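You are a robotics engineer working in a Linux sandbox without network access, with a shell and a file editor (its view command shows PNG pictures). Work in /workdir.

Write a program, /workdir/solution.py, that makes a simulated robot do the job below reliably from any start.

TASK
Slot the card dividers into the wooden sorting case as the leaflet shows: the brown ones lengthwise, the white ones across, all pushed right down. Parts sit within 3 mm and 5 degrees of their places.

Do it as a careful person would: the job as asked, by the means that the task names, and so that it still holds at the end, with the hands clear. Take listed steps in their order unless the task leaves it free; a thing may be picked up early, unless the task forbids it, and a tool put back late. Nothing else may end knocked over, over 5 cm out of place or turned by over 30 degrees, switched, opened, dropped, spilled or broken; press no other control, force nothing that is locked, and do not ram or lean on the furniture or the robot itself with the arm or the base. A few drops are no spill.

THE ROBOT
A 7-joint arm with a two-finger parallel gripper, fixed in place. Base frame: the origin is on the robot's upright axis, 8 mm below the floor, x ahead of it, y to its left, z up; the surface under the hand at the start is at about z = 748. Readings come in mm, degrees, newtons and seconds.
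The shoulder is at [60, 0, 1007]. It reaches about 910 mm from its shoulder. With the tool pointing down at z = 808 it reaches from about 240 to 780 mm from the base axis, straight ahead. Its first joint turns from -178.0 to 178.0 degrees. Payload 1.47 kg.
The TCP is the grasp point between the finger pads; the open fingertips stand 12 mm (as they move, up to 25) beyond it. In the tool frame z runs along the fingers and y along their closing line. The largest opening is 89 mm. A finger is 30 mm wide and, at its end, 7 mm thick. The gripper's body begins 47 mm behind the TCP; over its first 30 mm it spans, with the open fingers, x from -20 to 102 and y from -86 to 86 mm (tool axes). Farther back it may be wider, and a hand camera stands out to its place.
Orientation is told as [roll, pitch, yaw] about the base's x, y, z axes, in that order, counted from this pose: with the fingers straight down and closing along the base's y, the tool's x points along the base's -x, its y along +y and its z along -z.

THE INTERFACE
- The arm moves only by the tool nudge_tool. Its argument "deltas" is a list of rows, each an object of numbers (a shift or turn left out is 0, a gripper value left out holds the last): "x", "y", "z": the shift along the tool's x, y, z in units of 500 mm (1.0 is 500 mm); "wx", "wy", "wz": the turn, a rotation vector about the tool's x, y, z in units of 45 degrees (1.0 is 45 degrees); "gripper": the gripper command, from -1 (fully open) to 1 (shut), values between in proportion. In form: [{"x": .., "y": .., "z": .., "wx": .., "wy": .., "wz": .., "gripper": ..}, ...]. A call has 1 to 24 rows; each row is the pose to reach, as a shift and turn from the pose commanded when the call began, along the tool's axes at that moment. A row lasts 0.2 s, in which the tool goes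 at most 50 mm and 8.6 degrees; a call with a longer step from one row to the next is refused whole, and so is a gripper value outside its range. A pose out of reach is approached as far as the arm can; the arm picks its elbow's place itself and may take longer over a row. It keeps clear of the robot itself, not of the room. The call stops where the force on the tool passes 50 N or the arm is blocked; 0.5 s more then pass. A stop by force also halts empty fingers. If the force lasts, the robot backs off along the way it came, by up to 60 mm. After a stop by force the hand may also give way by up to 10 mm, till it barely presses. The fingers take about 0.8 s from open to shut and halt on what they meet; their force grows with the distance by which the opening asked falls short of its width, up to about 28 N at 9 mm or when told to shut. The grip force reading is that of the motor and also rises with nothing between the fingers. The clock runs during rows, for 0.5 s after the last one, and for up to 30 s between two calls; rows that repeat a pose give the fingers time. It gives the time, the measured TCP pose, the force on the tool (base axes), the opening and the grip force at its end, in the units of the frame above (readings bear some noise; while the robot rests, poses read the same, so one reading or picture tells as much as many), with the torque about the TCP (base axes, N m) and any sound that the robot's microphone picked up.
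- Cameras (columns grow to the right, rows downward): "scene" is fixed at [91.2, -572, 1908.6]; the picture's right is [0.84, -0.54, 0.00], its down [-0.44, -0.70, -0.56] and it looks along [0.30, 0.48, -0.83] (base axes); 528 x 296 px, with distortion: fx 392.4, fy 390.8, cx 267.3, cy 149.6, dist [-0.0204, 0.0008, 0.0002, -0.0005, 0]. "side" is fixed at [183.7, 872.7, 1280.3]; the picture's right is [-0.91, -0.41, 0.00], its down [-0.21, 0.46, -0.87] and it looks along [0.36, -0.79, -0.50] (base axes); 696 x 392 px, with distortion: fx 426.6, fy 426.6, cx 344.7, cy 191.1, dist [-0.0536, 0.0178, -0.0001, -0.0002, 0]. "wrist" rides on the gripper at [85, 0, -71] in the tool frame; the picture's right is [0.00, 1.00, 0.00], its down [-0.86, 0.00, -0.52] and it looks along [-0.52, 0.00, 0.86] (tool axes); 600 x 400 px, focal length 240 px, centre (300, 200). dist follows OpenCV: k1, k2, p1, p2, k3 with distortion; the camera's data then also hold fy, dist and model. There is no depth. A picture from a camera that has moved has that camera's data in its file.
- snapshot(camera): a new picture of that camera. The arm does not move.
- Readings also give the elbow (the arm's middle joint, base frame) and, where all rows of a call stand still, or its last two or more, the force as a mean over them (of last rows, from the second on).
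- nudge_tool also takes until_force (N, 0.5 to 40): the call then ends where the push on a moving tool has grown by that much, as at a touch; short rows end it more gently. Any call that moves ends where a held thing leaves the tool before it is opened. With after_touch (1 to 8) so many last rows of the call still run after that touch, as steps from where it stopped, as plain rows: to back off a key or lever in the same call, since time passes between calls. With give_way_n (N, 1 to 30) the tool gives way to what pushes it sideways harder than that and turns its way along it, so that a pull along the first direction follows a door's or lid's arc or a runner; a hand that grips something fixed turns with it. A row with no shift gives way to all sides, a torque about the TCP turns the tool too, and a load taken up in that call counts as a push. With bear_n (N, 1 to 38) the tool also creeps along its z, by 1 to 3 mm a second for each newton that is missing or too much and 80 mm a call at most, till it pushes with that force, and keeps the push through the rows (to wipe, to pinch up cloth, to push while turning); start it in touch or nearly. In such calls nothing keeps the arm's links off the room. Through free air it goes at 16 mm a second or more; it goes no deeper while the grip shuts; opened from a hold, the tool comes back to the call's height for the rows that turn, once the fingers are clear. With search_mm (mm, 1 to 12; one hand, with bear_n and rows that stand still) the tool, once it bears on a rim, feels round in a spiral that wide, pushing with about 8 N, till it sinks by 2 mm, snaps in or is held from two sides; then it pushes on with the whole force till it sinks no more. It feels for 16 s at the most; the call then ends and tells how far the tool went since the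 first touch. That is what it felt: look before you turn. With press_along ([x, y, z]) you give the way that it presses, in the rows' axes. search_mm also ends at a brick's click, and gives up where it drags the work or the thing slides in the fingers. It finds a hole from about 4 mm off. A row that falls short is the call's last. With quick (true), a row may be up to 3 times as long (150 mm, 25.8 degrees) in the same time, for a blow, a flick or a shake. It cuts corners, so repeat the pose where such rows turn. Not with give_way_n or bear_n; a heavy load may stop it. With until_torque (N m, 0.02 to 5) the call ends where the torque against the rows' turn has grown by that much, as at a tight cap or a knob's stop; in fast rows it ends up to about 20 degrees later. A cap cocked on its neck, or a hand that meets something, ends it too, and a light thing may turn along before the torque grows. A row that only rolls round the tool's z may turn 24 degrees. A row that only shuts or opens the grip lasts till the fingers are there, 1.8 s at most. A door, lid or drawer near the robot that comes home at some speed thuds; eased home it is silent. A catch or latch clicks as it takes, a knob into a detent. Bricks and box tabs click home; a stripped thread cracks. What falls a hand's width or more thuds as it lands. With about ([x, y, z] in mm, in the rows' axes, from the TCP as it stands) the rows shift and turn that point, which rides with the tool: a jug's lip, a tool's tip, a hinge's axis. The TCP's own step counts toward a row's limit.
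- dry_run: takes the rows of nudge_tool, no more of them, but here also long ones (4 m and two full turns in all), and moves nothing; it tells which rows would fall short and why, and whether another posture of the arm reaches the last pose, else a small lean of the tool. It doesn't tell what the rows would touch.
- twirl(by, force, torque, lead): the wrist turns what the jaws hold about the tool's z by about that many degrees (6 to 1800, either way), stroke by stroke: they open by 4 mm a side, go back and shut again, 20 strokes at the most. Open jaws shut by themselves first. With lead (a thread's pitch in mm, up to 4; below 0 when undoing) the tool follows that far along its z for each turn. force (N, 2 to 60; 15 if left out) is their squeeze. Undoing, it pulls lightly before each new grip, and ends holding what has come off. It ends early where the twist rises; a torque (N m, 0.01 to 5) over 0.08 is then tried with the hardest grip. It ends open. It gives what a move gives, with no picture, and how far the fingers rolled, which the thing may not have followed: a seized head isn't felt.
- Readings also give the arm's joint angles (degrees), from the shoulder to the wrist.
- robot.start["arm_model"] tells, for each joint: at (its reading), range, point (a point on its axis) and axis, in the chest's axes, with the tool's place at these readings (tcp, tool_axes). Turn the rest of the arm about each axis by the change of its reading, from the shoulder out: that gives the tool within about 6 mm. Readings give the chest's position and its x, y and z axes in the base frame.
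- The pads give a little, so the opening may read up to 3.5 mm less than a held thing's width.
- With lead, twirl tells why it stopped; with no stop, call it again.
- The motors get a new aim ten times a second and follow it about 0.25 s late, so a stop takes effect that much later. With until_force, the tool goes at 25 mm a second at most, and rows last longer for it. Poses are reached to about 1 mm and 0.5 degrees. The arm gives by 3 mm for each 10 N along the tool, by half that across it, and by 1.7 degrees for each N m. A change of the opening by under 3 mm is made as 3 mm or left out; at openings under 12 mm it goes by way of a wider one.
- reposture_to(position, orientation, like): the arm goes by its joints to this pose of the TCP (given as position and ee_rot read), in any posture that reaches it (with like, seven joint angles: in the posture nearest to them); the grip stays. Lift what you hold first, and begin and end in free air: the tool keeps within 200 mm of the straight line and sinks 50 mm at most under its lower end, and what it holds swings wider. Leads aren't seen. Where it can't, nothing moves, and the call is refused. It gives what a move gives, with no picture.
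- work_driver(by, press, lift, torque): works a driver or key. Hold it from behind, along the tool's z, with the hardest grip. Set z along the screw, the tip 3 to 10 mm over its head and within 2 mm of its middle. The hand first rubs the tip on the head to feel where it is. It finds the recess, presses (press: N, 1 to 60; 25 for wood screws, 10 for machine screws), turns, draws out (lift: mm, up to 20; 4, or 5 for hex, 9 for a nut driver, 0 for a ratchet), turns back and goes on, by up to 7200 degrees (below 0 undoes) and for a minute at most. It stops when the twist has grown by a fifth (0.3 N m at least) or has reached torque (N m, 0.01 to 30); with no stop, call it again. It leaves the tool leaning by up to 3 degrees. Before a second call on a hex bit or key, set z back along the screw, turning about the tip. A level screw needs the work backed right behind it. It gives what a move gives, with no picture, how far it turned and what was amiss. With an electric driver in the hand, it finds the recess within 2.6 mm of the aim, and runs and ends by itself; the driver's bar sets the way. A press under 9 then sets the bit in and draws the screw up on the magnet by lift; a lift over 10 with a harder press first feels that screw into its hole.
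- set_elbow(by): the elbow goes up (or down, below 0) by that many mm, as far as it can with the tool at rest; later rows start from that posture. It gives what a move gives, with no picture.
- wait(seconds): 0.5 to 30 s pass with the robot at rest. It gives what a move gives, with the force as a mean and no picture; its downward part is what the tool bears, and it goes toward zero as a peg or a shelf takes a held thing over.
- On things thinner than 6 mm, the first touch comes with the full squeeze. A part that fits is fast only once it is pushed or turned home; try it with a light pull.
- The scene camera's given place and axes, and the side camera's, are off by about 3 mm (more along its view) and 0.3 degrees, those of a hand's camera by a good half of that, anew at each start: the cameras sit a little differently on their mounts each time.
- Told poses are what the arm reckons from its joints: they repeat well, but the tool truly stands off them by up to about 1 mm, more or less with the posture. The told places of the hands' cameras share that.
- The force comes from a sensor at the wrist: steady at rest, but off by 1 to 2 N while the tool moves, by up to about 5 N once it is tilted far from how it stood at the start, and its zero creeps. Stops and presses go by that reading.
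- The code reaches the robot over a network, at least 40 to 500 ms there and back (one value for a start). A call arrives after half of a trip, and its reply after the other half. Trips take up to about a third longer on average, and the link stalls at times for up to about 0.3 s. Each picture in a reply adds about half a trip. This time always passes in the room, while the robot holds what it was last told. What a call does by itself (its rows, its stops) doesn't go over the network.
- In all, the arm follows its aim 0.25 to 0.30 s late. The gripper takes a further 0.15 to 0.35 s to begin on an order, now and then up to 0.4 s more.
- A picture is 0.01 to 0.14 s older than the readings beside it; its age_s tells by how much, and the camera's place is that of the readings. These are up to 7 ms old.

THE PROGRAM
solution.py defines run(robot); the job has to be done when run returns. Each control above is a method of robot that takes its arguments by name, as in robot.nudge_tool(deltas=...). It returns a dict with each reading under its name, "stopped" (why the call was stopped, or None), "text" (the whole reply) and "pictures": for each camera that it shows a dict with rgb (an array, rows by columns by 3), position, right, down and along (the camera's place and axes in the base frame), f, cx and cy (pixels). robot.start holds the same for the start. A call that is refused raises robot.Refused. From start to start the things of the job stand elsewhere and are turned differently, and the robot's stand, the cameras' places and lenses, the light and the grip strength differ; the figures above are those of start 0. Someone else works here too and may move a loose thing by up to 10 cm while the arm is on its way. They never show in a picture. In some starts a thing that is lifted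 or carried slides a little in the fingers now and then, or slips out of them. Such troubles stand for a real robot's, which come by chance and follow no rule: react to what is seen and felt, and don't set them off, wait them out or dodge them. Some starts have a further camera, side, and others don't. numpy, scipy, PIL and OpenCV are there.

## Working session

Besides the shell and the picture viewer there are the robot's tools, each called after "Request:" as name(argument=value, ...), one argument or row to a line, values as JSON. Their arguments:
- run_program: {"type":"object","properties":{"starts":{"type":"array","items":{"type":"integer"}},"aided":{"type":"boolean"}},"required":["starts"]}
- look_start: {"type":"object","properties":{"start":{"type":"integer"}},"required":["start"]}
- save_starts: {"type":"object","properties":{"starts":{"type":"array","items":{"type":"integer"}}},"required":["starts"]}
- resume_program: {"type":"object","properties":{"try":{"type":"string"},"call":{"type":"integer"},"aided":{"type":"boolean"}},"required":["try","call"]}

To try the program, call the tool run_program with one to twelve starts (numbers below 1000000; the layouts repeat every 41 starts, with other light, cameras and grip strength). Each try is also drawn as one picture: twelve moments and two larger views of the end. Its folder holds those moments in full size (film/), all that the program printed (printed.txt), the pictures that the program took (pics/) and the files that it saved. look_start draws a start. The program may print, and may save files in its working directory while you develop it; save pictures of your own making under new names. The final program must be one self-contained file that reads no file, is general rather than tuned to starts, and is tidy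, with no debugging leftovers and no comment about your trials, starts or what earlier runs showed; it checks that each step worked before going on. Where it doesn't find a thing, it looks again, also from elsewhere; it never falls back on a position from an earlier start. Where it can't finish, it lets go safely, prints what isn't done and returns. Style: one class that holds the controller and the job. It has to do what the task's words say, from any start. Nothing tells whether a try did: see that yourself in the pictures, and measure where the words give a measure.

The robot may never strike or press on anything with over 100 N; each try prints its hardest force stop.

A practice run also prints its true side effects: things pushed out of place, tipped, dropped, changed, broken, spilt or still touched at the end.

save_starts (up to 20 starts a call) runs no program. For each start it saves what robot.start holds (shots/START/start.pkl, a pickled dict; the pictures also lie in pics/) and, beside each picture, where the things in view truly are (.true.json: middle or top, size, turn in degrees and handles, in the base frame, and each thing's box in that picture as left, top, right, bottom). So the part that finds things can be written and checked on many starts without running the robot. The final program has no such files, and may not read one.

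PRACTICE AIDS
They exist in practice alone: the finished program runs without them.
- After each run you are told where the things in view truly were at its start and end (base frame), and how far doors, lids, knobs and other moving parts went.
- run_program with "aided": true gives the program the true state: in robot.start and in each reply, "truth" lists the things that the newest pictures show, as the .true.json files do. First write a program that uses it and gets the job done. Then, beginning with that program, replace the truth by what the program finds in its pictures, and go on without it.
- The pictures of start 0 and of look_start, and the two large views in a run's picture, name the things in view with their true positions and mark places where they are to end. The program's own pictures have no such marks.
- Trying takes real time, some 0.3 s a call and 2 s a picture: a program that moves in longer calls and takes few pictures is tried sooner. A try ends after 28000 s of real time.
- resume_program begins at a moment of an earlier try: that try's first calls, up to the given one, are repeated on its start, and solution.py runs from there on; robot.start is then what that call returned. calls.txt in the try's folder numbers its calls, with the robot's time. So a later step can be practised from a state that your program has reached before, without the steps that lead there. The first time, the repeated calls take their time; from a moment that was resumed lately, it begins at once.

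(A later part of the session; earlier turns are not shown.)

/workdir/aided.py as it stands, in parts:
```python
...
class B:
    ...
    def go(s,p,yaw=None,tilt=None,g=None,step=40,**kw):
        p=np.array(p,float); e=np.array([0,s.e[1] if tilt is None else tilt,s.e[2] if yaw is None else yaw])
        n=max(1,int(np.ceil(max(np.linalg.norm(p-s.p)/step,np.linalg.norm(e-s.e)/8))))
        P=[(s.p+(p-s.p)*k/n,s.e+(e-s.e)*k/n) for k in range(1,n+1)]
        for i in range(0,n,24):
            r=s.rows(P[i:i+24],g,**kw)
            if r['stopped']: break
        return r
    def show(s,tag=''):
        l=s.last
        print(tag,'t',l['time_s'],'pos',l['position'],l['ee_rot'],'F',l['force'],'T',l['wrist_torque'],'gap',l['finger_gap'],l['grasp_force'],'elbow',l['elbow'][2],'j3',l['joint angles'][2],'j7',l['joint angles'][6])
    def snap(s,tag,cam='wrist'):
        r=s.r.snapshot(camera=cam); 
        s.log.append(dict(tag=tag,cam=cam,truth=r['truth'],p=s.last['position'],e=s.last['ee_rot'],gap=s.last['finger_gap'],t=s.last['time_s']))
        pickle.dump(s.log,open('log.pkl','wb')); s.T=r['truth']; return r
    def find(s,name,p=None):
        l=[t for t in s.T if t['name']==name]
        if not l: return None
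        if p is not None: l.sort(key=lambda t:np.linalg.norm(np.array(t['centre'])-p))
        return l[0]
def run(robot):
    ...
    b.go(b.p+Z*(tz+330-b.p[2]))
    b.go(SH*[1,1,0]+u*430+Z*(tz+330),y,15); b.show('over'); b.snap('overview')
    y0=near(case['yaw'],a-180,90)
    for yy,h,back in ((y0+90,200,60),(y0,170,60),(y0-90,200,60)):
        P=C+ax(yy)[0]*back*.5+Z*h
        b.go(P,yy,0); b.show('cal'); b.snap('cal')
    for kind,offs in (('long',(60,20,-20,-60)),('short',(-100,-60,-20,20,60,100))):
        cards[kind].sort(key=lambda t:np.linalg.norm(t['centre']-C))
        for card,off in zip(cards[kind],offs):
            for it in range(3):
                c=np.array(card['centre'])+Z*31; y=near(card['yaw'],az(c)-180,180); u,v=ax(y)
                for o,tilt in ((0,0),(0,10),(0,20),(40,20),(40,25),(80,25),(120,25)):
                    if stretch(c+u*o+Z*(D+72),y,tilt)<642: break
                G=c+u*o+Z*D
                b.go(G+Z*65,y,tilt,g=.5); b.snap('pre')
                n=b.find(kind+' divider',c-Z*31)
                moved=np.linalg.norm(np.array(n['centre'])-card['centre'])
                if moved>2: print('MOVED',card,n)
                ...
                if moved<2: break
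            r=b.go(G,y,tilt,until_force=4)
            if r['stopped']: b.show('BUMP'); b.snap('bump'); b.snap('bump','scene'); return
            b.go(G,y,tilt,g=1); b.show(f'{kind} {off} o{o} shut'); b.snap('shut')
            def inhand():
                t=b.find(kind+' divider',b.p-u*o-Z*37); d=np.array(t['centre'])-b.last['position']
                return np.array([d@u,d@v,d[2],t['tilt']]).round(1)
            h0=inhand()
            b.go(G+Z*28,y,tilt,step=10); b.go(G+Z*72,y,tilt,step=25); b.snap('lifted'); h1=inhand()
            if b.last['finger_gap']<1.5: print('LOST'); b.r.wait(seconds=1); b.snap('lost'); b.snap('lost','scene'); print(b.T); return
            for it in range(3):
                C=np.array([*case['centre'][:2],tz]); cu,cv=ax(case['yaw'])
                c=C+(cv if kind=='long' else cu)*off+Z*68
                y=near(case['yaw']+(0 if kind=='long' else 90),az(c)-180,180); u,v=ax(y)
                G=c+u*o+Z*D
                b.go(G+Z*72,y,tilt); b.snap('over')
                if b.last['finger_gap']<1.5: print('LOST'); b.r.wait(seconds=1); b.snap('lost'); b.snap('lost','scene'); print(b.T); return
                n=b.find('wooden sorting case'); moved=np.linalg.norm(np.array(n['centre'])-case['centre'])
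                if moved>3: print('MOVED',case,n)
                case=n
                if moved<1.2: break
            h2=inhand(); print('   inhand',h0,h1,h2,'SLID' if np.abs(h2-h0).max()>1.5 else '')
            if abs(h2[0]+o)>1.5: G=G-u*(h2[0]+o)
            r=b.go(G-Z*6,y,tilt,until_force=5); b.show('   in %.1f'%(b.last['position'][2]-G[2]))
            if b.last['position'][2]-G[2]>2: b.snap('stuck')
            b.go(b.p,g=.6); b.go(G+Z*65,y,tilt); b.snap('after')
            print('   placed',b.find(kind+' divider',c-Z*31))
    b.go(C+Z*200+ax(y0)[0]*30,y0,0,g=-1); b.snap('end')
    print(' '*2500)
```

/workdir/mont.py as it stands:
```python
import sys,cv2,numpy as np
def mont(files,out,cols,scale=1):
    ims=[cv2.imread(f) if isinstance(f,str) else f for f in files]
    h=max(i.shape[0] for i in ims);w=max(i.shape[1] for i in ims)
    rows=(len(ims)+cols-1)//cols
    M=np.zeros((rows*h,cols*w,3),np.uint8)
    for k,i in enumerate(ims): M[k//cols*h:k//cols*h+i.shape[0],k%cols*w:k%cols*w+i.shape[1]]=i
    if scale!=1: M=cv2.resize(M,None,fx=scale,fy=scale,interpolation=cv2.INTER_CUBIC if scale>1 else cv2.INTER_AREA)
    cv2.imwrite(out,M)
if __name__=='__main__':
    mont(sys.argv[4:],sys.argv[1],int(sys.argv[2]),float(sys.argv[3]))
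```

```bash
cd /workdir; for s in 3 7 1 2; do echo == $s; grep -E "SLID|MOVED|>>|BUMP" runs/006_start$s/printed.txt | cut -c1-200; done; grep -E "^   in |^cal|^over" runs/006_start3/printed.txt | sed 's/pos \[[^]]*\]//' | cut -c1-170;  grep -E "inhand" runs/006_start7/printed.txt; du -sh runs/006_start3; df -h . | tail -1
```

```text
== 3
== 7
   inhand [ -0.4  -0.2 -37.3   0. ] [ -1.1  -0.8 -41.5   0. ] [ -1.4  -0.9 -41.5   0. ] SLID
   inhand [-39.2  -0.7 -37.6   0. ] [-39.5  -0.7 -37.2   0. ] [-41.   -1.  -36.8   0. ] SLID
   >> 159.6 stopped in row 2: the held thing left the tool; the commanded pose is now the measured one
== 1
   inhand [ -0.1  -0.4 -37.2   0. ] [ -0.   -0.3 -43.7   0. ] [  1.1  -0.1 -43.7   0. ] SLID
== 2
   inhand [ -0.2   0.  -36.4   0. ] [  0.2  -0.4 -36.5   0. ] [ -2.   -0.3 -36.3   0. ] SLID
   inhand [ -0.4  -0.3 -36.9   0. ] [ -0.1  -0.4 -37.3   0. ] [  0.4  -2.2 -36.1   0. ] SLID
over t 5.4  [-0.2, 15.1, -154.0] F [0.1, 0.1, 0.1] T [-0.03, 0.02, 0.0] gap 88.7 0.2 elbow 1299.0 j3 -5.6 j7 1.9
cal t 8.4  [0.1, -0.1, -73.9] F [0.0, -0.1, -0.3] T [0.01, 0.01, -0.01] gap 88.7 0.0 elbow 1247.1 j3 -9.2 j7 -85.6
cal t 11.5  [-0.1, 0.0, -164.2] F [0.1, -0.1, -0.1] T [0.02, 0.02, 0.0] gap 88.7 0.0 elbow 1255.2 j3 -22.7 j7 4.0
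cal t 14.6  [0.1, -0.1, 105.9] F [-0.1, -0.6, 0.1] T [0.09, -0.03, -0.01] gap 88.7 0.1 elbow 1229.1 j3 -36.3 j7 91.2
   in 0.1 t 31.7  [0.0, 0.1, -74.1] F [0.1, -0.2, 0.6] T [0.01, 0.0, 0.03] gap 3.2 20.4 elbow 1168.0 j3 -1.5 j7 -81.5
   in -0.4 t 52.0  [-0.1, 10.0, -74.1] F [0.0, 0.0, 0.8] T [-0.13, -0.06, 0.02] gap 3.2 20.4 elbow 1204.9 j3 2.7 j7 -89.7
   in 0.4 t 72.5  [0.1, 20.0, -73.9] F [-0.1, -0.5, 0.6] T [0.13, 0.0, 0.01] gap 2.9 20.2 elbow 1229.8 j3 6.2 j7 -101.4
   in -0.6 t 94.8  [0.2, 25.0, -74.0] F [-0.5, -0.3, 0.4] T [0.15, -0.04, -0.02] gap 3.2 19.9 elbow 1248.8 j3 3.7 j7 -113.9
   in 0.1 t 113.6  [-0.1, 0.0, -163.9] F [-0.3, -0.3, 1.3] T [-0.06, 0.21, 0.01] gap 2.9 20.1 elbow 1196.9 j3 -8.7 j7 14.8
   in -0.2 t 131.8  [0.0, 0.1, -164.0] F [0.1, -0.5, -0.2] T [0.07, 0.0, 0.0] gap 2.9 19.8 elbow 1207.0 j3 -8.9 j7 11.4
   in 39.3 t 150.6  [0.0, 0.1, -164.2] F [-0.3, 0.3, -0.6] T [0.01, -0.05, 0.02] gap 2.9 20.1 elbow 1225.1 j3 -10.0 j7 7.9
   in -0.4 t 170.2  [0.1, 0.1, -164.3] F [0.3, -0.2, 1.0] T [-0.02, 0.17, 0.01] gap 2.9 20.7 elbow 1216.9 j3 -9.9 j7 3.8
   in -0.7 t 190.6  [0.1, 0.0, -163.9] F [-0.4, 0.1, -0.1] T [-0.01, -0.08, 0.01] gap 2.9 20.4 elbow 1220.0 j3 -10.0 j7 -0.2
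   in -0.3 t 209.6  [-0.1, -0.1, -164.1] F [-1.1, -0.2, 2.3] T [-0.05, 0.15, 0.0] gap 2.9 21.0 elbow 1221.0 j3 -10.9 j7 -4.6
   inhand [ -0.6  -0.7 -36.3   0. ] [ -0.   -1.  -35.3   0. ] [ -1.5  -0.6 -36.    0. ] 
   inhand [ -0.4  -0.2 -37.3   0. ] [ -1.1  -0.8 -41.5   0. ] [ -1.4  -0.9 -41.5   0. ] SLID
   inhand [-39.2  -0.7 -37.6   0. ] [-39.5  -0.7 -37.2   0. ] [-41.   -1.  -36.8   0. ] SLID
   inhand [-80.   -1.4 -37.8   0. ] [-79.5  -0.9 -37.7   0. ] [-80.3  -1.2 -37.1   0. ] 
   inhand [ -0.9  -0.7 -37.1   0. ] [ -0.3  -0.4 -36.8   0. ] [ -0.3   0.2 -36.4   0. ] 
   inhand [  0.5  -0.7 -36.6   0. ] [ -0.7  -0.4 -36.2   0. ] [  0.2   0.1 -36.5   0. ] 
   inhand [  0.3  -0.1 -36.7   0. ] [  0.7  -0.5 -36.2   0. ] [  0.1   0.6 -36.8   0. ] 
20M	runs/006_start3
/dev/vda        252G  1.7G   80G   2% /
```

```bash
cd /workdir; python3 - <<'E'
t=open('aided.py').read()
t=t.replace("for card,off in zip(cards[kind],offs):\n","todo=list(zip(cards[kind],offs))\n        while todo:\n            card,off=todo.pop(0); c0=np.array(card['centre'])\n")
t=t.replace("""            def inhand():""","""            def lost():
                b.show('LOST'); b.r.wait(seconds=1); q=b.p-Z*80; b.go(b.p+Z*30,g=-1); b.snap('lost','scene'); b.snap('lost'); t=b.find(kind+' divider',q); print('LOST',c0,t)
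                if t['tilt']<6: todo.insert(0,(t,off))
            def inhand():""")
t=t.replace("""b.go(G+Z*28,y,tilt,step=10); b.go(G+Z*72,y,tilt,step=25); b.snap""","""b.go(G+Z*72,y,tilt,step=15); b.snap""")
t=t.replace("""\n            if b.last['finger_gap']<1.5: print('LOST'); b.r.wait(seconds=1); b.snap('lost'); b.snap('lost','scene'); print(b.T); return""","""\n            if b.last['stopped'] or b.last['finger_gap']<1.5: lost(); continue""")
t=t.replace("""if b.last['finger_gap']<1.5: print('LOST'); b.r.wait(seconds=1); b.snap('lost'); b.snap('lost','scene'); print(b.T); return""","""if b.last['stopped'] or b.last['finger_gap']<1.5: break""")
t=t.replace("""            h2=inhand();""","""            if b.last['stopped'] or b.last['finger_gap']<1.5: lost(); continue\n            h2=inhand();""").replace(".max()>1.5",".max()>2.5")
open('aided.py','w').write(t)
E
cp aided.py solution.py
```

```text
(no output)
```

Request:
run_program(
  starts=[4,5,6,7,8,9,10,11,12,13,14,15],
  aided=true,
)

```text
start 4: the program ran to its end; ended at 210 s after 142 calls; force stops 0; side effects: none; picture: runs/007_start4/film.png
truly, at the start (base frame, mm): wooden sorting case middle [536.0, 288.0, 765.0], turned -177.0 degrees; long divider middle [428.0, 575.0, 779.0], turned 9.0 degrees; long divider middle [434.0, 536.0, 779.0], turned 9.0 degrees; long divider middle [440.0, 496.0, 779.0], turned 9.0 degrees; long divider middle [447.0, 457.0, 779.0], turned 9.0 degrees; short divider middle [523.0, 47.0, 779.0], turned 17.0 degrees; short divider middle [534.0, 11.0, 779.0], turned 17.0 degrees; short divider middle [545.0, -25.0, 779.0], turned 17.0 degrees; short divider middle [556.0, -62.0, 779.0], turned 17.0 degrees; short divider middle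 [566.0, -98.0, 779.0], turned 17.0 degrees; short divider middle [577.0, -135.0, 779.0], turned 17.0 degrees; long divider rack middle [437.0, 516.0, 754.0], turned -81.0 degrees
truly, at the end (base frame, mm): wooden sorting case middle [537.0, 288.0, 765.0], turned -177.0 degrees; long divider middle [534.0, 349.0, 777.0], turned 3.0 degrees; long divider middle [536.0, 309.0, 777.0], turned 3.0 degrees; long divider middle [538.0, 269.0, 777.0], turned 3.0 degrees; long divider middle [540.0, 229.0, 777.0], turned 3.0 degrees; short divider middle [637.0, 293.0, 777.0], turned 93.0 degrees; short divider middle [597.0, 292.0, 777.0], turned 93.0 degrees; short divider middle [557.0, 289.0, 777.0], turned 93.0 degrees; short divider middle [517.0, 287.0, 777.0], turned 93.0 degrees; short divider middle [477.0, 286.0, 777.0], turned 93.0 degrees; short divider middle [437.0, 283.0, 777.0], turned 93.0 degrees; long divider rack middle [437.0, 516.0, 754.0], turned -81.0 degrees; divider leaflet middle [824.0, 240.0, 873.0], turned -82.0 degrees; short divider rack middle [550.0, -44.0, 754.0], turned -73.0 degrees

start 5: the program ran to its end; ended at 224 s after 165 calls; force stops 0; side effects: none; picture: runs/007_start5/film.png
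truly, at the start (base frame, mm): wooden sorting case middle [465.0, 452.0, 765.0], turned -138.0 degrees; long divider middle [245.0, 721.0, 779.0], turned 51.0 degrees; long divider middle [276.0, 696.0, 779.0], turned 51.0 degrees; long divider middle [307.0, 671.0, 779.0], turned 51.0 degrees; long divider middle [338.0, 647.0, 779.0], turned 51.0 degrees; short divider middle [587.0, 301.0, 779.0], turned 37.0 degrees; short divider middle [610.0, 271.0, 779.0], turned 37.0 degrees; short divider middle [633.0, 241.0, 779.0], turned 37.0 degrees; short divider middle [656.0, 211.0, 779.0], turned 37.0 degrees; short divider middle [679.0, 181.0, 779.0], turned 37.0 degrees; short divider middle [703.0, 150.0, 779.0], turned 37.0 degrees
truly, at the end (base frame, mm): wooden sorting case middle [465.0, 452.0, 765.0], turned -138.0 degrees; long divider middle [425.0, 497.0, 777.0], turned 42.0 degrees; long divider middle [452.0, 467.0, 777.0], turned 42.0 degrees; long divider middle [479.0, 437.0, 777.0], turned 42.0 degrees; long divider middle [505.0, 407.0, 777.0], turned 42.0 degrees; short divider middle [539.0, 519.0, 777.0], turned 132.0 degrees; short divider middle [510.0, 492.0, 777.0], turned 132.0 degrees; short divider middle [587.0, 301.0, 769.0], turned 45.0 degrees; short divider middle [450.0, 439.0, 777.0], turned 132.0 degrees; short divider middle [420.0, 412.0, 777.0], turned 132.0 degrees; short divider middle [391.0, 385.0, 777.0], turned 132.0 degrees; short divider rack middle [645.0, 226.0, 754.0], turned -53.0 degrees; long divider rack middle [293.0, 683.0, 754.0], turned -39.0 degrees; divider leaflet middle [749.0, 624.0, 872.0], turned -55.0 degrees

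start 6: the program ran to its end; ended at 212 s after 143 calls; force stops 0; side effects: none; picture: runs/007_start6/film.png
truly, at the start (base frame, mm): wooden sorting case middle [439.0, 241.0, 761.0], turned -82.0 degrees; long divider middle [381.0, 585.0, 775.0], turned -4.0 degrees; long divider middle [378.0, 545.0, 775.0], turned -4.0 degrees; long divider middle [376.0, 505.0, 775.0], turned -4.0 degrees; long divider middle [373.0, 466.0, 775.0], turned -4.0 degrees; short divider middle [466.0, 25.0, 775.0], turned 14.0 degrees; short divider middle [475.0, -12.0, 775.0], turned 14.0 degrees; short divider middle [484.0, -48.0, 775.0], turned 14.0 degrees; short divider middle [494.0, -85.0, 775.0], turned 14.0 degrees; short divider middle [503.0, -122.0, 775.0], turned 14.0 degrees; short divider middle [512.0, -159.0, 775.0], turned 14.0 degrees; short divider rack middle [489.0, -67.0, 750.0], turned -76.0 degrees
truly, at the end (base frame, mm): wooden sorting case middle [439.0, 241.0, 761.0], turned -82.0 degrees; long divider middle [380.0, 232.0, 773.0], turned 98.0 degrees; long divider middle [419.0, 238.0, 773.0], turned 98.0 degrees; long divider middle [459.0, 244.0, 773.0], turned 98.0 degrees; long divider middle [498.0, 249.0, 773.0], turned 98.0 degrees; short divider middle [426.0, 340.0, 773.0], turned 8.0 degrees; short divider middle [431.0, 300.0, 773.0], turned 8.0 degrees; short divider middle [436.0, 261.0, 773.0], turned 8.0 degrees; short divider middle [442.0, 221.0, 773.0], turned 8.0 degrees; short divider middle [448.0, 181.0, 773.0], turned 8.0 degrees; short divider middle [453.0, 142.0, 773.0], turned 8.0 degrees; long divider rack middle [377.0, 525.0, 750.0], turned -94.0 degrees; short divider rack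 middle [489.0, -66.0, 750.0], turned -76.0 degrees; divider leaflet middle [766.0, 198.0, 869.0], turned -76.0 degrees

start 7: the program ran to its end; ended at 100 s after 78 calls; force stops 0; side effects: st short0 is still touched; picture: runs/007_start7/film.png
truly, at the start (base frame, mm): wooden sorting case middle [267.0, 572.0, 762.0], turned -115.0 degrees; long divider middle [-8.0, 787.0, 776.0], turned 38.0 degrees; long divider middle [16.0, 756.0, 776.0], turned 38.0 degrees; long divider middle [40.0, 724.0, 776.0], turned 38.0 degrees; long divider middle [65.0, 692.0, 776.0], turned 38.0 degrees; short divider middle [461.0, 476.0, 776.0], turned 60.0 degrees; short divider middle [494.0, 458.0, 776.0], turned 60.0 degrees; short divider middle [527.0, 439.0, 776.0], turned 60.0 degrees; short divider middle [560.0, 420.0, 776.0], turned 60.0 degrees; short divider middle [593.0, 401.0, 776.0], turned 60.0 degrees; short divider middle [626.0, 382.0, 776.0], turned 60.0 degrees; short divider rack middle [544.0, 429.0, 751.0], turned -30.0 degrees
truly, at the end (base frame, mm): wooden sorting case middle [267.0, 573.0, 762.0], turned -115.0 degrees; long divider middle [-11.0, 784.0, 789.0], turned 38.0 degrees; long divider middle [249.0, 582.0, 774.0], turned 65.0 degrees; long divider middle [285.0, 565.0, 774.0], turned 65.0 degrees; long divider middle [322.0, 549.0, 774.0], turned 65.0 degrees; short divider middle [479.0, 467.0, 787.0], turned 60.0 degrees; short divider middle [495.0, 457.0, 776.0], turned 60.0 degrees; short divider middle [527.0, 439.0, 776.0], turned 60.0 degrees; short divider middle [560.0, 420.0, 776.0], turned 60.0 degrees; short divider middle [593.0, 401.0, 776.0], turned 60.0 degrees; short divider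 middle [626.0, 382.0, 776.0], turned 60.0 degrees; short divider rack middle [544.0, 429.0, 751.0], turned -30.0 degrees; divider leaflet middle [510.0, 812.0, 870.0], turned -26.0 degrees
 j7 5.7
   placed {'name': 'long divider', 'centre': [322.0, 548.0, 774.0], 'size': [278.0, 3.0, 62.0], 'yaw': 65.0, 'tilt': 0, 'foot_top_z': [743.0, 805.0]}
long 20 o0 shut t 38.1 pos [40.0, 723.5, 813.4] [-0.2, 9.8, -142.0] F [0.2, -0.7, -0.1] T [-0.03, -0.06, -0.06] gap 2.8 24.9 elbow 1112.1 j3 9.4 j7 63.3
   inhand [ -0.9  -1.2 -37.4   0. ] [ -0.7  -0.6 -37.1   0. ] [ -2.   -0.5 -37.1   0. ] 
   in 0.1 t 47.7 pos [285.5, 562.7, 811.1] [0.1, 10.0, -114.9] F [0.0, -0.2, 0.7] T [0.14, -0.14, -0.07] gap 2.8 24.9 elbow 1229.9 j3 14.8 j7 12.7
   placed {'name': 'long divider', 'centre': [286.0, 565.0, 774.0], 'size': [278.0, 3.0, 62.0], 'yaw': 65.0, 'tilt': 0, 'foot_top_z': [743.0, 805.0]}
long -20 o40 shut t 58.0 pos [-15.1, 732.0, 813.4] [-0.1, 20.0, -142.1] F [-0.4, -0.4, 0.0] T [0.03, -0.08, -0.03] gap 3.2 24.7 elbow 1114.0 j3 6.0 j7 75.4
   inhand [-39.1  -1.2 -37.4   0. ] [-39.1  -0.4 -37.3   0. ] [-39.7  -1.4 -36.6   0. ] 
   in 0.3 t 66.3 pos [232.5, 544.9, 811.3] [0.1, 20.1, -115.2] F [-0.3, 0.2, 1.0] T [-0.17, -0.03, -0.04] gap 2.8 25.4 elbow 1257.1 j3 10.3 j7 26.0
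   placed {'name': 'long divider', 'centre': [249.0, 582.0, 774.0], 'size': [278.0, 3.0, 62.0], 'yaw': 65.0, 'tilt': 0, 'foot_top_z': [743.0, 805.0]}
long -60 o80 shut t 76.1 pos [-70.4, 738.0, 814.0] [-0.5, 25.0, -142.3] F [-0.2, -0.1, 0.3] T [0.0, -0.01, 0.0] gap 2.8 25.7 elbow 1092.2 j3 5.3 j7 82.2
   >> 77.9 stopped in row 5: the held thing left the tool; the commanded pose is now the measured one
LOST t 77.9 pos [-71.3, 737.2, 883.8] [0.0, 25.3, -141.6] F [-0.4, 0.1, 0.0] T [-0.01, -0.05, -0.01] gap 0.0 22.7 elbow 1109.9 j3 5.8 j7 78.1
LOST [ -8. 787. 776.] {'name': 'long divider', 'centre': [-11.0, 784.0, 789.0], 'size': [278.0, 3.0, 62.0], 'yaw': 38.0, 'tilt': 7, 'foot_top_z': [745.0, 834.0]}
short -100 o0 shut t 89.6 pos [461.6, 475.5, 813.7] [0.4, 0.1, -120.0] F [-0.4, 0.0, 0.1] T [0.0, -0.05, 0.02] gap 2.8 24.6 elbow 1201.0 j3 11.5 j7 -4.4
   >> 91.7 stopped in row 5: the held thing left the tool; the commanded pose is now the measured one
LOST t 91.7 pos [461.2, 475.6, 885.1] [0.1, 0.4, -120.0] F [-0.3, 0.2, -0.2] T [-0.04, -0.04, 0.01] gap 0.0 20.6 elbow 1221.0 j3 12.6 j7 -5.4
LOST [461. 476. 776.] {'name': 'short divider', 'centre': [478.0, 467.0, 787.0], 'size': [197.0, 3.0, 62.0], 'yaw': 60.0, 'tilt': 42, 'foot_top_z': [763.0, 811.0]}
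BUMP t 100.0 pos [493.4, 458.0, 819.6] [-0.2, -0.1, -120.0] F [-0.9, 0.3, 0.5] T [0.0, 0.02, 0.0] gap 22.0 0.7 elbow 1195.2 j3 11.5 j7 -8.4

start 8: the program ran to its end; ended at 211 s after 141 calls; force stops 0; side effects: none; picture: runs/007_start8/film.png
truly, at the start (base frame, mm): wooden sorting case middle [378.0, 388.0, 763.0], turned 20.0 degrees; long divider middle [174.0, 649.0, 777.0], turned 48.0 degrees; long divider middle [204.0, 622.0, 777.0], turned 48.0 degrees; long divider middle [234.0, 596.0, 777.0], turned 48.0 degrees; long divider middle [264.0, 569.0, 777.0], turned 48.0 degrees; short divider middle [559.0, 267.0, 777.0], turned 30.0 degrees; short divider middle [578.0, 234.0, 777.0], turned 30.0 degrees; short divider middle [597.0, 201.0, 777.0], turned 30.0 degrees; short divider middle [615.0, 168.0, 777.0], turned 30.0 degrees; short divider middle [634.0, 135.0, 777.0], turned 30.0 degrees; short divider middle [653.0, 102.0, 777.0], turned 30.0 degrees; short divider rack middle [606.0, 184.0, 752.0], turned -60.0 degrees; divider leaflet middle [655.0, 559.0, 871.0], turned -44.0 degrees
truly, at the end (base frame, mm): wooden sorting case middle [378.0, 388.0, 763.0], turned 20.0 degrees; long divider middle [399.0, 332.0, 775.0], turned 20.0 degrees; long divider middle [385.0, 369.0, 775.0], turned 20.0 degrees; long divider middle [372.0, 407.0, 775.0], turned 20.0 degrees; long divider middle [358.0, 445.0, 775.0], turned 20.0 degrees; short divider middle [285.0, 354.0, 775.0], turned 110.0 degrees; short divider middle [323.0, 367.0, 775.0], turned 110.0 degrees; short divider middle [359.0, 381.0, 775.0], turned 110.0 degrees; short divider middle [397.0, 395.0, 775.0], turned 110.0 degrees; short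 divider middle [435.0, 408.0, 775.0], turned 110.0 degrees; short divider middle [472.0, 422.0, 775.0], turned 110.0 degrees; long divider rack middle [219.0, 609.0, 752.0], turned -42.0 degrees; divider leaflet middle [655.0, 559.0, 871.0], turned -44.0 degrees; short divider rack middle [606.0, 185.0, 752.0], turned -60.0 degrees

start 9: the program ran to its end; ended at 219 s after 143 calls; force stops 0; side effects: none; picture: runs/007_start9/film.png
truly, at the start (base frame, mm): wooden sorting case middle [358.0, 397.0, 757.0], turned -41.0 degrees; long divider middle [81.0, 635.0, 771.0], turned 54.0 degrees; long divider middle [113.0, 612.0, 771.0], turned 54.0 degrees; long divider middle [145.0, 588.0, 771.0], turned 54.0 degrees; long divider middle [178.0, 565.0, 771.0], turned 54.0 degrees; short divider middle [460.0, 214.0, 771.0], turned 44.0 degrees; short divider middle [487.0, 187.0, 771.0], turned 44.0 degrees; short divider middle [513.0, 160.0, 771.0], turned 44.0 degrees; short divider middle [540.0, 133.0, 771.0], turned 44.0 degrees; short divider middle [566.0, 106.0, 771.0], turned 44.0 degrees; short divider middle [593.0, 79.0, 771.0], turned 44.0 degrees; short divider rack middle [527.0, 147.0, 746.0], turned -46.0 degrees; divider leaflet middle [620.0, 509.0, 865.0], turned -52.0 degrees
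truly, at the end (base frame, mm): wooden sorting case middle [357.0, 399.0, 757.0], turned -41.0 degrees; long divider middle [317.0, 354.0, 769.0], turned 139.0 degrees; long divider middle [343.0, 384.0, 769.0], turned 139.0 degrees; long divider middle [369.0, 415.0, 769.0], turned 139.0 degrees; long divider middle [395.0, 445.0, 769.0], turned 139.0 degrees; short divider middle [281.0, 465.0, 769.0], turned 49.0 degrees; short divider middle [311.0, 439.0, 769.0], turned 49.0 degrees; short divider middle [341.0, 412.0, 769.0], turned 49.0 degrees; short divider middle [371.0, 386.0, 769.0], turned 49.0 degrees; short divider middle [402.0, 360.0, 769.0], turned 49.0 degrees; short divider middle [432.0, 333.0, 769.0], turned 50.0 degrees; divider leaflet middle [620.0, 509.0, 865.0], turned -52.0 degrees; short divider rack middle [526.0, 147.0, 746.0], turned -46.0 degrees; long divider rack middle [129.0, 600.0, 746.0], turned -36.0 degrees

start 10: the program ran to its end; ended at 204 s after 142 calls; force stops 0; side effects: none; picture: runs/007_start10/film.png
truly, at the start (base frame, mm): wooden sorting case middle [431.0, 106.0, 773.0], turned 173.0 degrees; long divider middle [531.0, 417.0, 787.0], turned -7.0 degrees; long divider middle [526.0, 377.0, 787.0], turned -7.0 degrees; long divider middle [521.0, 337.0, 787.0], turned -7.0 degrees; long divider middle [516.0, 298.0, 787.0], turned -7.0 degrees; short divider middle [417.0, -86.0, 787.0], turned -11.0 degrees; short divider middle [409.0, -123.0, 787.0], turned -11.0 degrees; short divider middle [402.0, -161.0, 787.0], turned -11.0 degrees; short divider middle [395.0, -198.0, 787.0], turned -11.0 degrees; short divider middle [387.0, -235.0, 787.0], turned -11.0 degrees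; short divider middle [380.0, -273.0, 787.0], turned -11.0 degrees; short divider rack middle [398.0, -179.0, 762.0], turned -101.0 degrees
truly, at the end (base frame, mm): wooden sorting case middle [431.0, 106.0, 773.0], turned 173.0 degrees; long divider middle [439.0, 165.0, 785.0], turned -7.0 degrees; long divider middle [434.0, 125.0, 785.0], turned -7.0 degrees; long divider middle [429.0, 86.0, 785.0], turned -7.0 degrees; long divider middle [424.0, 46.0, 785.0], turned -7.0 degrees; short divider middle [530.0, 93.0, 785.0], turned 83.0 degrees; short divider middle [491.0, 98.0, 785.0], turned 83.0 degrees; short divider middle [451.0, 103.0, 785.0], turned 83.0 degrees; short divider middle [411.0, 109.0, 785.0], turned 83.0 degrees; short divider middle [372.0, 113.0, 785.0], turned 83.0 degrees; short divider middle [333.0, 118.0, 785.0], turned 83.0 degrees; long divider rack middle [524.0, 357.0, 762.0], turned -97.0 degrees; short divider rack middle [398.0, -180.0, 762.0], turned -101.0 degrees; divider leaflet middle [825.0, 81.0, 880.0], turned -110.0 degrees

start 11: the program ran to its end; ended at 231 s after 142 calls; force stops 0; side effects: none; picture: runs/007_start11/film.png
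truly, at the start (base frame, mm): wooden sorting case middle [320.0, 470.0, 757.0], turned -58.0 degrees; long divider middle [117.0, 737.0, 771.0], turned 39.0 degrees; long divider middle [143.0, 706.0, 771.0], turned 39.0 degrees; long divider middle [168.0, 675.0, 771.0], turned 39.0 degrees; long divider middle [193.0, 644.0, 771.0], turned 39.0 degrees; short divider middle [423.0, 301.0, 771.0], turned 37.0 degrees; short divider middle [446.0, 270.0, 771.0], turned 37.0 degrees; short divider middle [469.0, 240.0, 771.0], turned 37.0 degrees; short divider middle [492.0, 209.0, 771.0], turned 37.0 degrees; short divider middle [514.0, 179.0, 771.0], turned 37.0 degrees; short divider middle [537.0, 148.0, 771.0], turned 37.0 degrees; short divider rack middle [480.0, 224.0, 746.0], turned -53.0 degrees
truly, at the end (base frame, mm): wooden sorting case middle [320.0, 471.0, 757.0], turned -58.0 degrees; long divider middle [270.0, 440.0, 769.0], turned 122.0 degrees; long divider middle [304.0, 461.0, 769.0], turned 122.0 degrees; long divider middle [338.0, 482.0, 769.0], turned 122.0 degrees; long divider middle [372.0, 503.0, 769.0], turned 122.0 degrees; short divider middle [267.0, 556.0, 769.0], turned 32.0 degrees; short divider middle [288.0, 522.0, 769.0], turned 32.0 degrees; short divider middle [310.0, 488.0, 769.0], turned 32.0 degrees; short divider middle [331.0, 454.0, 769.0], turned 32.0 degrees; short divider middle [352.0, 420.0, 769.0], turned 32.0 degrees; short divider middle [374.0, 386.0, 769.0], turned 32.0 degrees; long divider rack middle [155.0, 691.0, 746.0], turned -51.0 degrees; short divider rack middle [480.0, 224.0, 746.0], turned -53.0 degrees; divider leaflet middle [586.0, 647.0, 864.0], turned -51.0 degrees

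start 12: the program ran to its end; ended at 222 s after 141 calls; force stops 0; side effects: none; picture: runs/007_start12/film.png
truly, at the start (base frame, mm): wooden sorting case middle [460.0, 51.0, 768.0], turned -83.0 degrees; long divider middle [456.0, 399.0, 782.0], turned 5.0 degrees; long divider middle [459.0, 359.0, 782.0], turned 5.0 degrees; long divider middle [462.0, 319.0, 782.0], turned 5.0 degrees; long divider middle [466.0, 280.0, 782.0], turned 5.0 degrees; short divider middle [491.0, -153.0, 782.0], turned -2.0 degrees; short divider middle [490.0, -191.0, 782.0], turned -2.0 degrees; short divider middle [489.0, -229.0, 782.0], turned -2.0 degrees; short divider middle [488.0, -267.0, 782.0], turned -2.0 degrees; short divider middle [487.0, -305.0, 782.0], turned -2.0 degrees; short divider middle [486.0, -343.0, 782.0], turned -2.0 degrees; short divider rack middle [489.0, -248.0, 757.0], turned -92.0 degrees; divider leaflet middle [788.0, -29.0, 876.0], turned -102.0 degrees
truly, at the end (base frame, mm): wooden sorting case middle [460.0, 51.0, 768.0], turned -83.0 degrees; long divider middle [401.0, 44.0, 780.0], turned 97.0 degrees; long divider middle [440.0, 49.0, 780.0], turned 97.0 degrees; long divider middle [480.0, 54.0, 780.0], turned 97.0 degrees; long divider middle [520.0, 59.0, 780.0], turned 97.0 degrees; short divider middle [448.0, 150.0, 780.0], turned 7.0 degrees; short divider middle [453.0, 111.0, 780.0], turned 7.0 degrees; short divider middle [458.0, 71.0, 780.0], turned 7.0 degrees; short divider middle [462.0, 31.0, 780.0], turned 7.0 degrees; short divider middle [467.0, -9.0, 780.0], turned 7.0 degrees; short divider middle [473.0, -48.0, 780.0], turned 7.0 degrees; long divider rack middle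 [461.0, 340.0, 757.0], turned -85.0 degrees; short divider rack middle [489.0, -248.0, 757.0], turned -92.0 degrees; divider leaflet middle [788.0, -29.0, 876.0], turned -102.0 degrees

start 13: the program ran to its end; ended at 219 s after 143 calls; force stops 0; side effects: none; picture: runs/007_start13/film.png
truly, at the start (base frame, mm): wooden sorting case middle [549.0, 284.0, 771.0], turned -158.0 degrees; long divider middle [466.0, 612.0, 785.0], turned 26.0 degrees; long divider middle [483.0, 576.0, 785.0], turned 26.0 degrees; long divider middle [500.0, 540.0, 785.0], turned 26.0 degrees; long divider middle [518.0, 504.0, 785.0], turned 26.0 degrees; short divider middle [582.0, 57.0, 785.0], turned 13.0 degrees; short divider middle [590.0, 20.0, 785.0], turned 13.0 degrees; short divider middle [599.0, -17.0, 785.0], turned 13.0 degrees; short divider middle [607.0, -54.0, 785.0], turned 13.0 degrees; short divider middle [616.0, -91.0, 785.0], turned 13.0 degrees; short divider middle [625.0, -128.0, 785.0], turned 13.0 degrees; short divider rack middle [603.0, -36.0, 760.0], turned -77.0 degrees
truly, at the end (base frame, mm): wooden sorting case middle [549.0, 284.0, 771.0], turned -158.0 degrees; long divider middle [528.0, 339.0, 783.0], turned 22.0 degrees; long divider middle [543.0, 302.0, 783.0], turned 22.0 degrees; long divider middle [557.0, 265.0, 783.0], turned 22.0 degrees; long divider middle [572.0, 228.0, 783.0], turned 22.0 degrees; short divider middle [642.0, 321.0, 783.0], turned 112.0 degrees; short divider middle [606.0, 306.0, 783.0], turned 112.0 degrees; short divider middle [569.0, 291.0, 783.0], turned 112.0 degrees; short divider middle [531.0, 277.0, 783.0], turned 112.0 degrees; short divider middle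 [495.0, 261.0, 783.0], turned 112.0 degrees; short divider middle [458.0, 246.0, 783.0], turned 112.0 degrees; long divider rack middle [492.0, 558.0, 760.0], turned -64.0 degrees; short divider rack middle [603.0, -36.0, 760.0], turned -77.0 degrees; divider leaflet middle [913.0, 223.0, 878.0], turned -69.0 degrees

start 14: the program ran to its end; ended at 223 s after 141 calls; force stops 0; side effects: none; picture: runs/007_start14/film.png
truly, at the start (base frame, mm): wooden sorting case middle [494.0, 251.0, 762.0], turned 20.0 degrees; long divider middle [500.0, 609.0, 776.0], turned -15.0 degrees; long divider middle [489.0, 571.0, 776.0], turned -15.0 degrees; long divider middle [479.0, 532.0, 776.0], turned -15.0 degrees; long divider middle [468.0, 494.0, 776.0], turned -15.0 degrees; short divider middle [550.0, 29.0, 776.0], turned -11.0 degrees; short divider middle [543.0, -9.0, 776.0], turned -11.0 degrees; short divider middle [536.0, -46.0, 776.0], turned -11.0 degrees; short divider middle [529.0, -83.0, 776.0], turned -11.0 degrees; short divider middle [522.0, -121.0, 776.0], turned -11.0 degrees; short divider middle [515.0, -158.0, 776.0], turned -11.0 degrees; long divider rack middle [484.0, 552.0, 751.0], turned -105.0 degrees
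truly, at the end (base frame, mm): wooden sorting case middle [496.0, 252.0, 762.0], turned 20.0 degrees; long divider middle [517.0, 196.0, 774.0], turned 20.0 degrees; long divider middle [504.0, 233.0, 774.0], turned 20.0 degrees; long divider middle [490.0, 271.0, 774.0], turned 20.0 degrees; long divider middle [476.0, 309.0, 774.0], turned 20.0 degrees; short divider middle [402.0, 218.0, 774.0], turned 110.0 degrees; short divider middle [440.0, 232.0, 774.0], turned 110.0 degrees; short divider middle [478.0, 246.0, 774.0], turned 110.0 degrees; short divider middle [515.0, 259.0, 774.0], turned 110.0 degrees; short divider middle [553.0, 272.0, 774.0], turned 110.0 degrees; short divider middle [591.0, 286.0, 774.0], turned 110.0 degrees; long divider rack middle [484.0, 552.0, 751.0], turned -105.0 degrees; short divider rack middle [533.0, -64.0, 751.0], turned -101.0 degrees; divider leaflet middle [852.0, 205.0, 870.0], turned -68.0 degrees

start 15: the program ran to its end; ended at 239 s after 142 calls; force stops 0; side effects: none; picture: runs/007_start15/film.png
truly, at the start (base frame, mm): wooden sorting case middle [482.0, 334.0, 772.0], turned 38.0 degrees; long divider middle [335.0, 580.0, 786.0], turned 32.0 degrees; long divider middle [357.0, 546.0, 786.0], turned 32.0 degrees; long divider middle [378.0, 512.0, 786.0], turned 32.0 degrees; long divider middle [399.0, 478.0, 786.0], turned 32.0 degrees; short divider middle [648.0, 164.0, 786.0], turned 20.0 degrees; short divider middle [661.0, 128.0, 786.0], turned 20.0 degrees; short divider middle [673.0, 92.0, 786.0], turned 20.0 degrees; short divider middle [686.0, 57.0, 786.0], turned 20.0 degrees; short divider middle [699.0, 21.0, 786.0], turned 20.0 degrees; short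 divider middle [711.0, -15.0, 786.0], turned 20.0 degrees; short divider rack middle [680.0, 74.0, 761.0], turned -70.0 degrees
truly, at the end (base frame, mm): wooden sorting case middle [482.0, 334.0, 772.0], turned 38.0 degrees; long divider middle [519.0, 286.0, 784.0], turned 38.0 degrees; long divider middle [494.0, 318.0, 784.0], turned 38.0 degrees; long divider middle [470.0, 349.0, 784.0], turned 38.0 degrees; long divider middle [445.0, 381.0, 784.0], turned 38.0 degrees; short divider middle [403.0, 272.0, 784.0], turned 128.0 degrees; short divider middle [434.0, 297.0, 784.0], turned 128.0 degrees; short divider middle [466.0, 322.0, 784.0], turned 128.0 degrees; short divider middle [498.0, 346.0, 784.0], turned 128.0 degrees; short divider middle [529.0, 370.0, 784.0], turned 128.0 degrees; short divider middle [560.0, 395.0, 784.0], turned 128.0 degrees; long divider rack middle [368.0, 529.0, 761.0], turned -58.0 degrees; short divider rack middle [680.0, 74.0, 761.0], turned -70.0 degrees; divider leaflet middle [849.0, 422.0, 880.0], turned -54.0 degrees
```

```bash
cd /workdir; for s in {4..15}; do echo == $s; grep -E "SLID|MOVED|>>|BUMP|LOST|in [1-9][0-9.]* t" runs/007_start$s/printed.txt | cut -c1-190; done; python3 - <<'E'
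import pickle,glob
from mont import mont
fs=[]
for s in (5,7):
    L=pickle.load(open(f'runs/007_start{s}/log.pkl','rb'))
    P=[f for f in sorted(glob.glob(f'runs/007_start{s}/pics/*.png')) if '/000_' not in f]
    print(len(L),len(P))
    fs+=[p for l,p in zip(L,P) if l['tag']=='lost']
mont(fs,'m1.png',2)
E
```

```text
== 4
   in 39.3 t 49.9 pos [538.0, 268.2, 853.3] [0.0, 0.8, -176.9] F [0.0, 0.3, -0.4] T [-0.05, -0.01, 0.0] gap 2.8 18.4 elbow 1260.0 j3 -1.0 j7 26.2
== 5
   inhand [  0.1   0.7 -37.1   0. ] [  0.1   1.  -37.7   0. ] [  0.3   0.8 -42.    0. ] SLID
   in 4.3 t 49.8 pos [477.5, 437.7, 818.3] [-0.1, 10.0, -138.3] F [0.6, -0.1, 0.6] T [0.07, 0.02, 0.01] gap 2.7 24.9 elbow 1234.9 j3 -9.8 j7 0.3
LOST t 80.8 pos [245.1, 720.9, 887.9] [0.4, 10.0, -129.0] F [0.0, -0.4, -0.5] T [0.07, 0.0, 0.02] gap 0.0 13.6 elbow 1108.2 j3 -2.1 j7 26.7
LOST [245. 721. 779.] {'name': 'long divider', 'centre': [245.0, 720.0, 779.0], 'size': [278.0, 3.0, 62.0], 'yaw': 51.0, 'tilt': 0, 'foot_top_z': [748.0, 810.0]}
   inhand [ -0.3   0.6 -37.8   0. ] [  0.2   0.7 -38.1   0. ] [  0.2  -0.3 -43.2   0. ] SLID
   in 6.3 t 117.3 pos [539.7, 519.6, 820.3] [0.0, 0.1, -47.9] F [0.1, 0.0, 0.5] T [0.02, 0.01, -0.01] gap 2.7 24.8 elbow 1102.0 j3 8.8 j7 -81.9
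   >> 151.2 stopped in row 5: the held thing left the tool; the commanded pose is now the measured one
LOST t 151.2 pos [575.8, 324.6, 887.5] [0.1, -0.1, -107.4] F [0.3, -0.4, -0.2] T [0.05, 0.04, 0.0] gap 0.0 23.2 elbow 1230.8 j3 -0.8 j7 -40.6
LOST [633. 241. 779.] {'name': 'short divider', 'centre': [587.0, 301.0, 769.0], 'size': [197.0, 3.0, 62.0], 'yaw': 45.0, 'tilt': 90, 'foot_top_z': [768.0, 771.0]}
   >> 181.0 stopped in row 5: the held thing left the tool; the commanded pose is now the measured one
LOST t 181.0 pos [679.2, 180.9, 887.4] [0.1, -0.3, -143.0] F [0.1, -0.2, -0.4] T [0.04, 0.02, 0.0] gap 0.0 22.8 elbow 1201.0 j3 -8.4 j7 -23.8
LOST [679. 181. 779.] {'name': 'short divider', 'centre': [680.0, 181.0, 779.0], 'size': [197.0, 3.0, 62.0], 'yaw': 37.0, 'tilt': 0, 'foot_top_z': [748.0, 810.0]}
== 6
   in 2.3 t 110.7 pos [426.5, 339.7, 812.3] [-0.1, 0.0, -172.0] F [-0.4, -0.4, 0.5] T [0.03, -0.07, -0.01] gap 2.9 24.9 elbow 1263.1 j3 33.4 j7 47.2
== 7
   in 41.4 t 27.8 pos [319.9, 546.8, 852.4] [0.0, -0.1, -115.0] F [-0.1, 0.1, -0.3] T [-0.02, -0.01, 0.0] gap 2.8 24.9 elbow 1223.0 j3 15.5 j7 5.7
   >> 77.9 stopped in row 5: the held thing left the tool; the commanded pose is now the measured one
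LOST t 77.9 pos [-71.3, 737.2, 883.8] [0.0, 25.3, -141.6] F [-0.4, 0.1, 0.0] T [-0.01, -0.05, -0.01] gap 0.0 22.7 elbow 1109.9 j3 5.8 j7 78.1
LOST [ -8. 787. 776.] {'name': 'long divider', 'centre': [-11.0, 784.0, 789.0], 'size': [278.0, 3.0, 62.0], 'yaw': 38.0, 'tilt': 7, 'foot_top_z': [745.0, 834.0]}
   >> 91.7 stopped in row 5: the held thing left the tool; the commanded pose is now the measured one
LOST t 91.7 pos [461.2, 475.6, 885.1] [0.1, 0.4, -120.0] F [-0.3, 0.2, -0.2] T [-0.04, -0.04, 0.01] gap 0.0 20.6 elbow 1221.0 j3 12.6 j7 -5.4
LOST [461. 476. 776.] {'name': 'short divider', 'centre': [478.0, 467.0, 787.0], 'size': [197.0, 3.0, 62.0], 'yaw': 60.0, 'tilt': 42, 'foot_top_z': [763.0, 811.0]}
BUMP t 100.0 pos [493.4, 458.0, 819.6] [-0.2, -0.1, -120.0] F [-0.9, 0.3, 0.5] T [0.0, 0.02, 0.0] gap 22.0 0.7 elbow 1195.2 j3 11.5 j7 -8.4
== 8
== 9
   in 1.0 t 97.2 pos [317.8, 353.7, 807.0] [0.3, 0.0, -40.9] F [-0.4, -0.7, 0.0] T [-0.01, 0.06, -0.11] gap 3.1 22.1 elbow 1287.1 j3 25.4 j7 -79.6
== 10
== 11
   in 1.0 t 99.2 pos [268.8, 439.4, 807.0] [0.0, 19.9, -58.1] F [-0.6, -0.4, 0.5] T [0.1, -0.03, -0.08] gap 2.7 25.5 elbow 1273.1 j3 42.3 j7 -76.1
   in 37.6 t 202.7 pos [351.3, 420.0, 843.6] [0.1, 0.2, -148.2] F [-0.2, 0.0, -0.4] T [0.0, -0.03, 0.0] gap 2.7 24.7 elbow 1268.0 j3 33.7 j7 34.2
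== 12
== 13
   inhand [ -0.7   0.2 -36.3   0. ] [ -0.5  -0.5 -36.2   0. ] [ -0.7   2.8 -37.1   0. ] SLID
   in 37.9 t 91.9 pos [526.9, 339.5, 857.9] [0.0, 9.8, -158.3] F [0.1, 0.2, 0.0] T [-0.01, 0.02, 0.01] gap 2.8 18.4 elbow 1251.9 j3 35.3 j7 32.3
== 14
== 15
68 68
34 34
```

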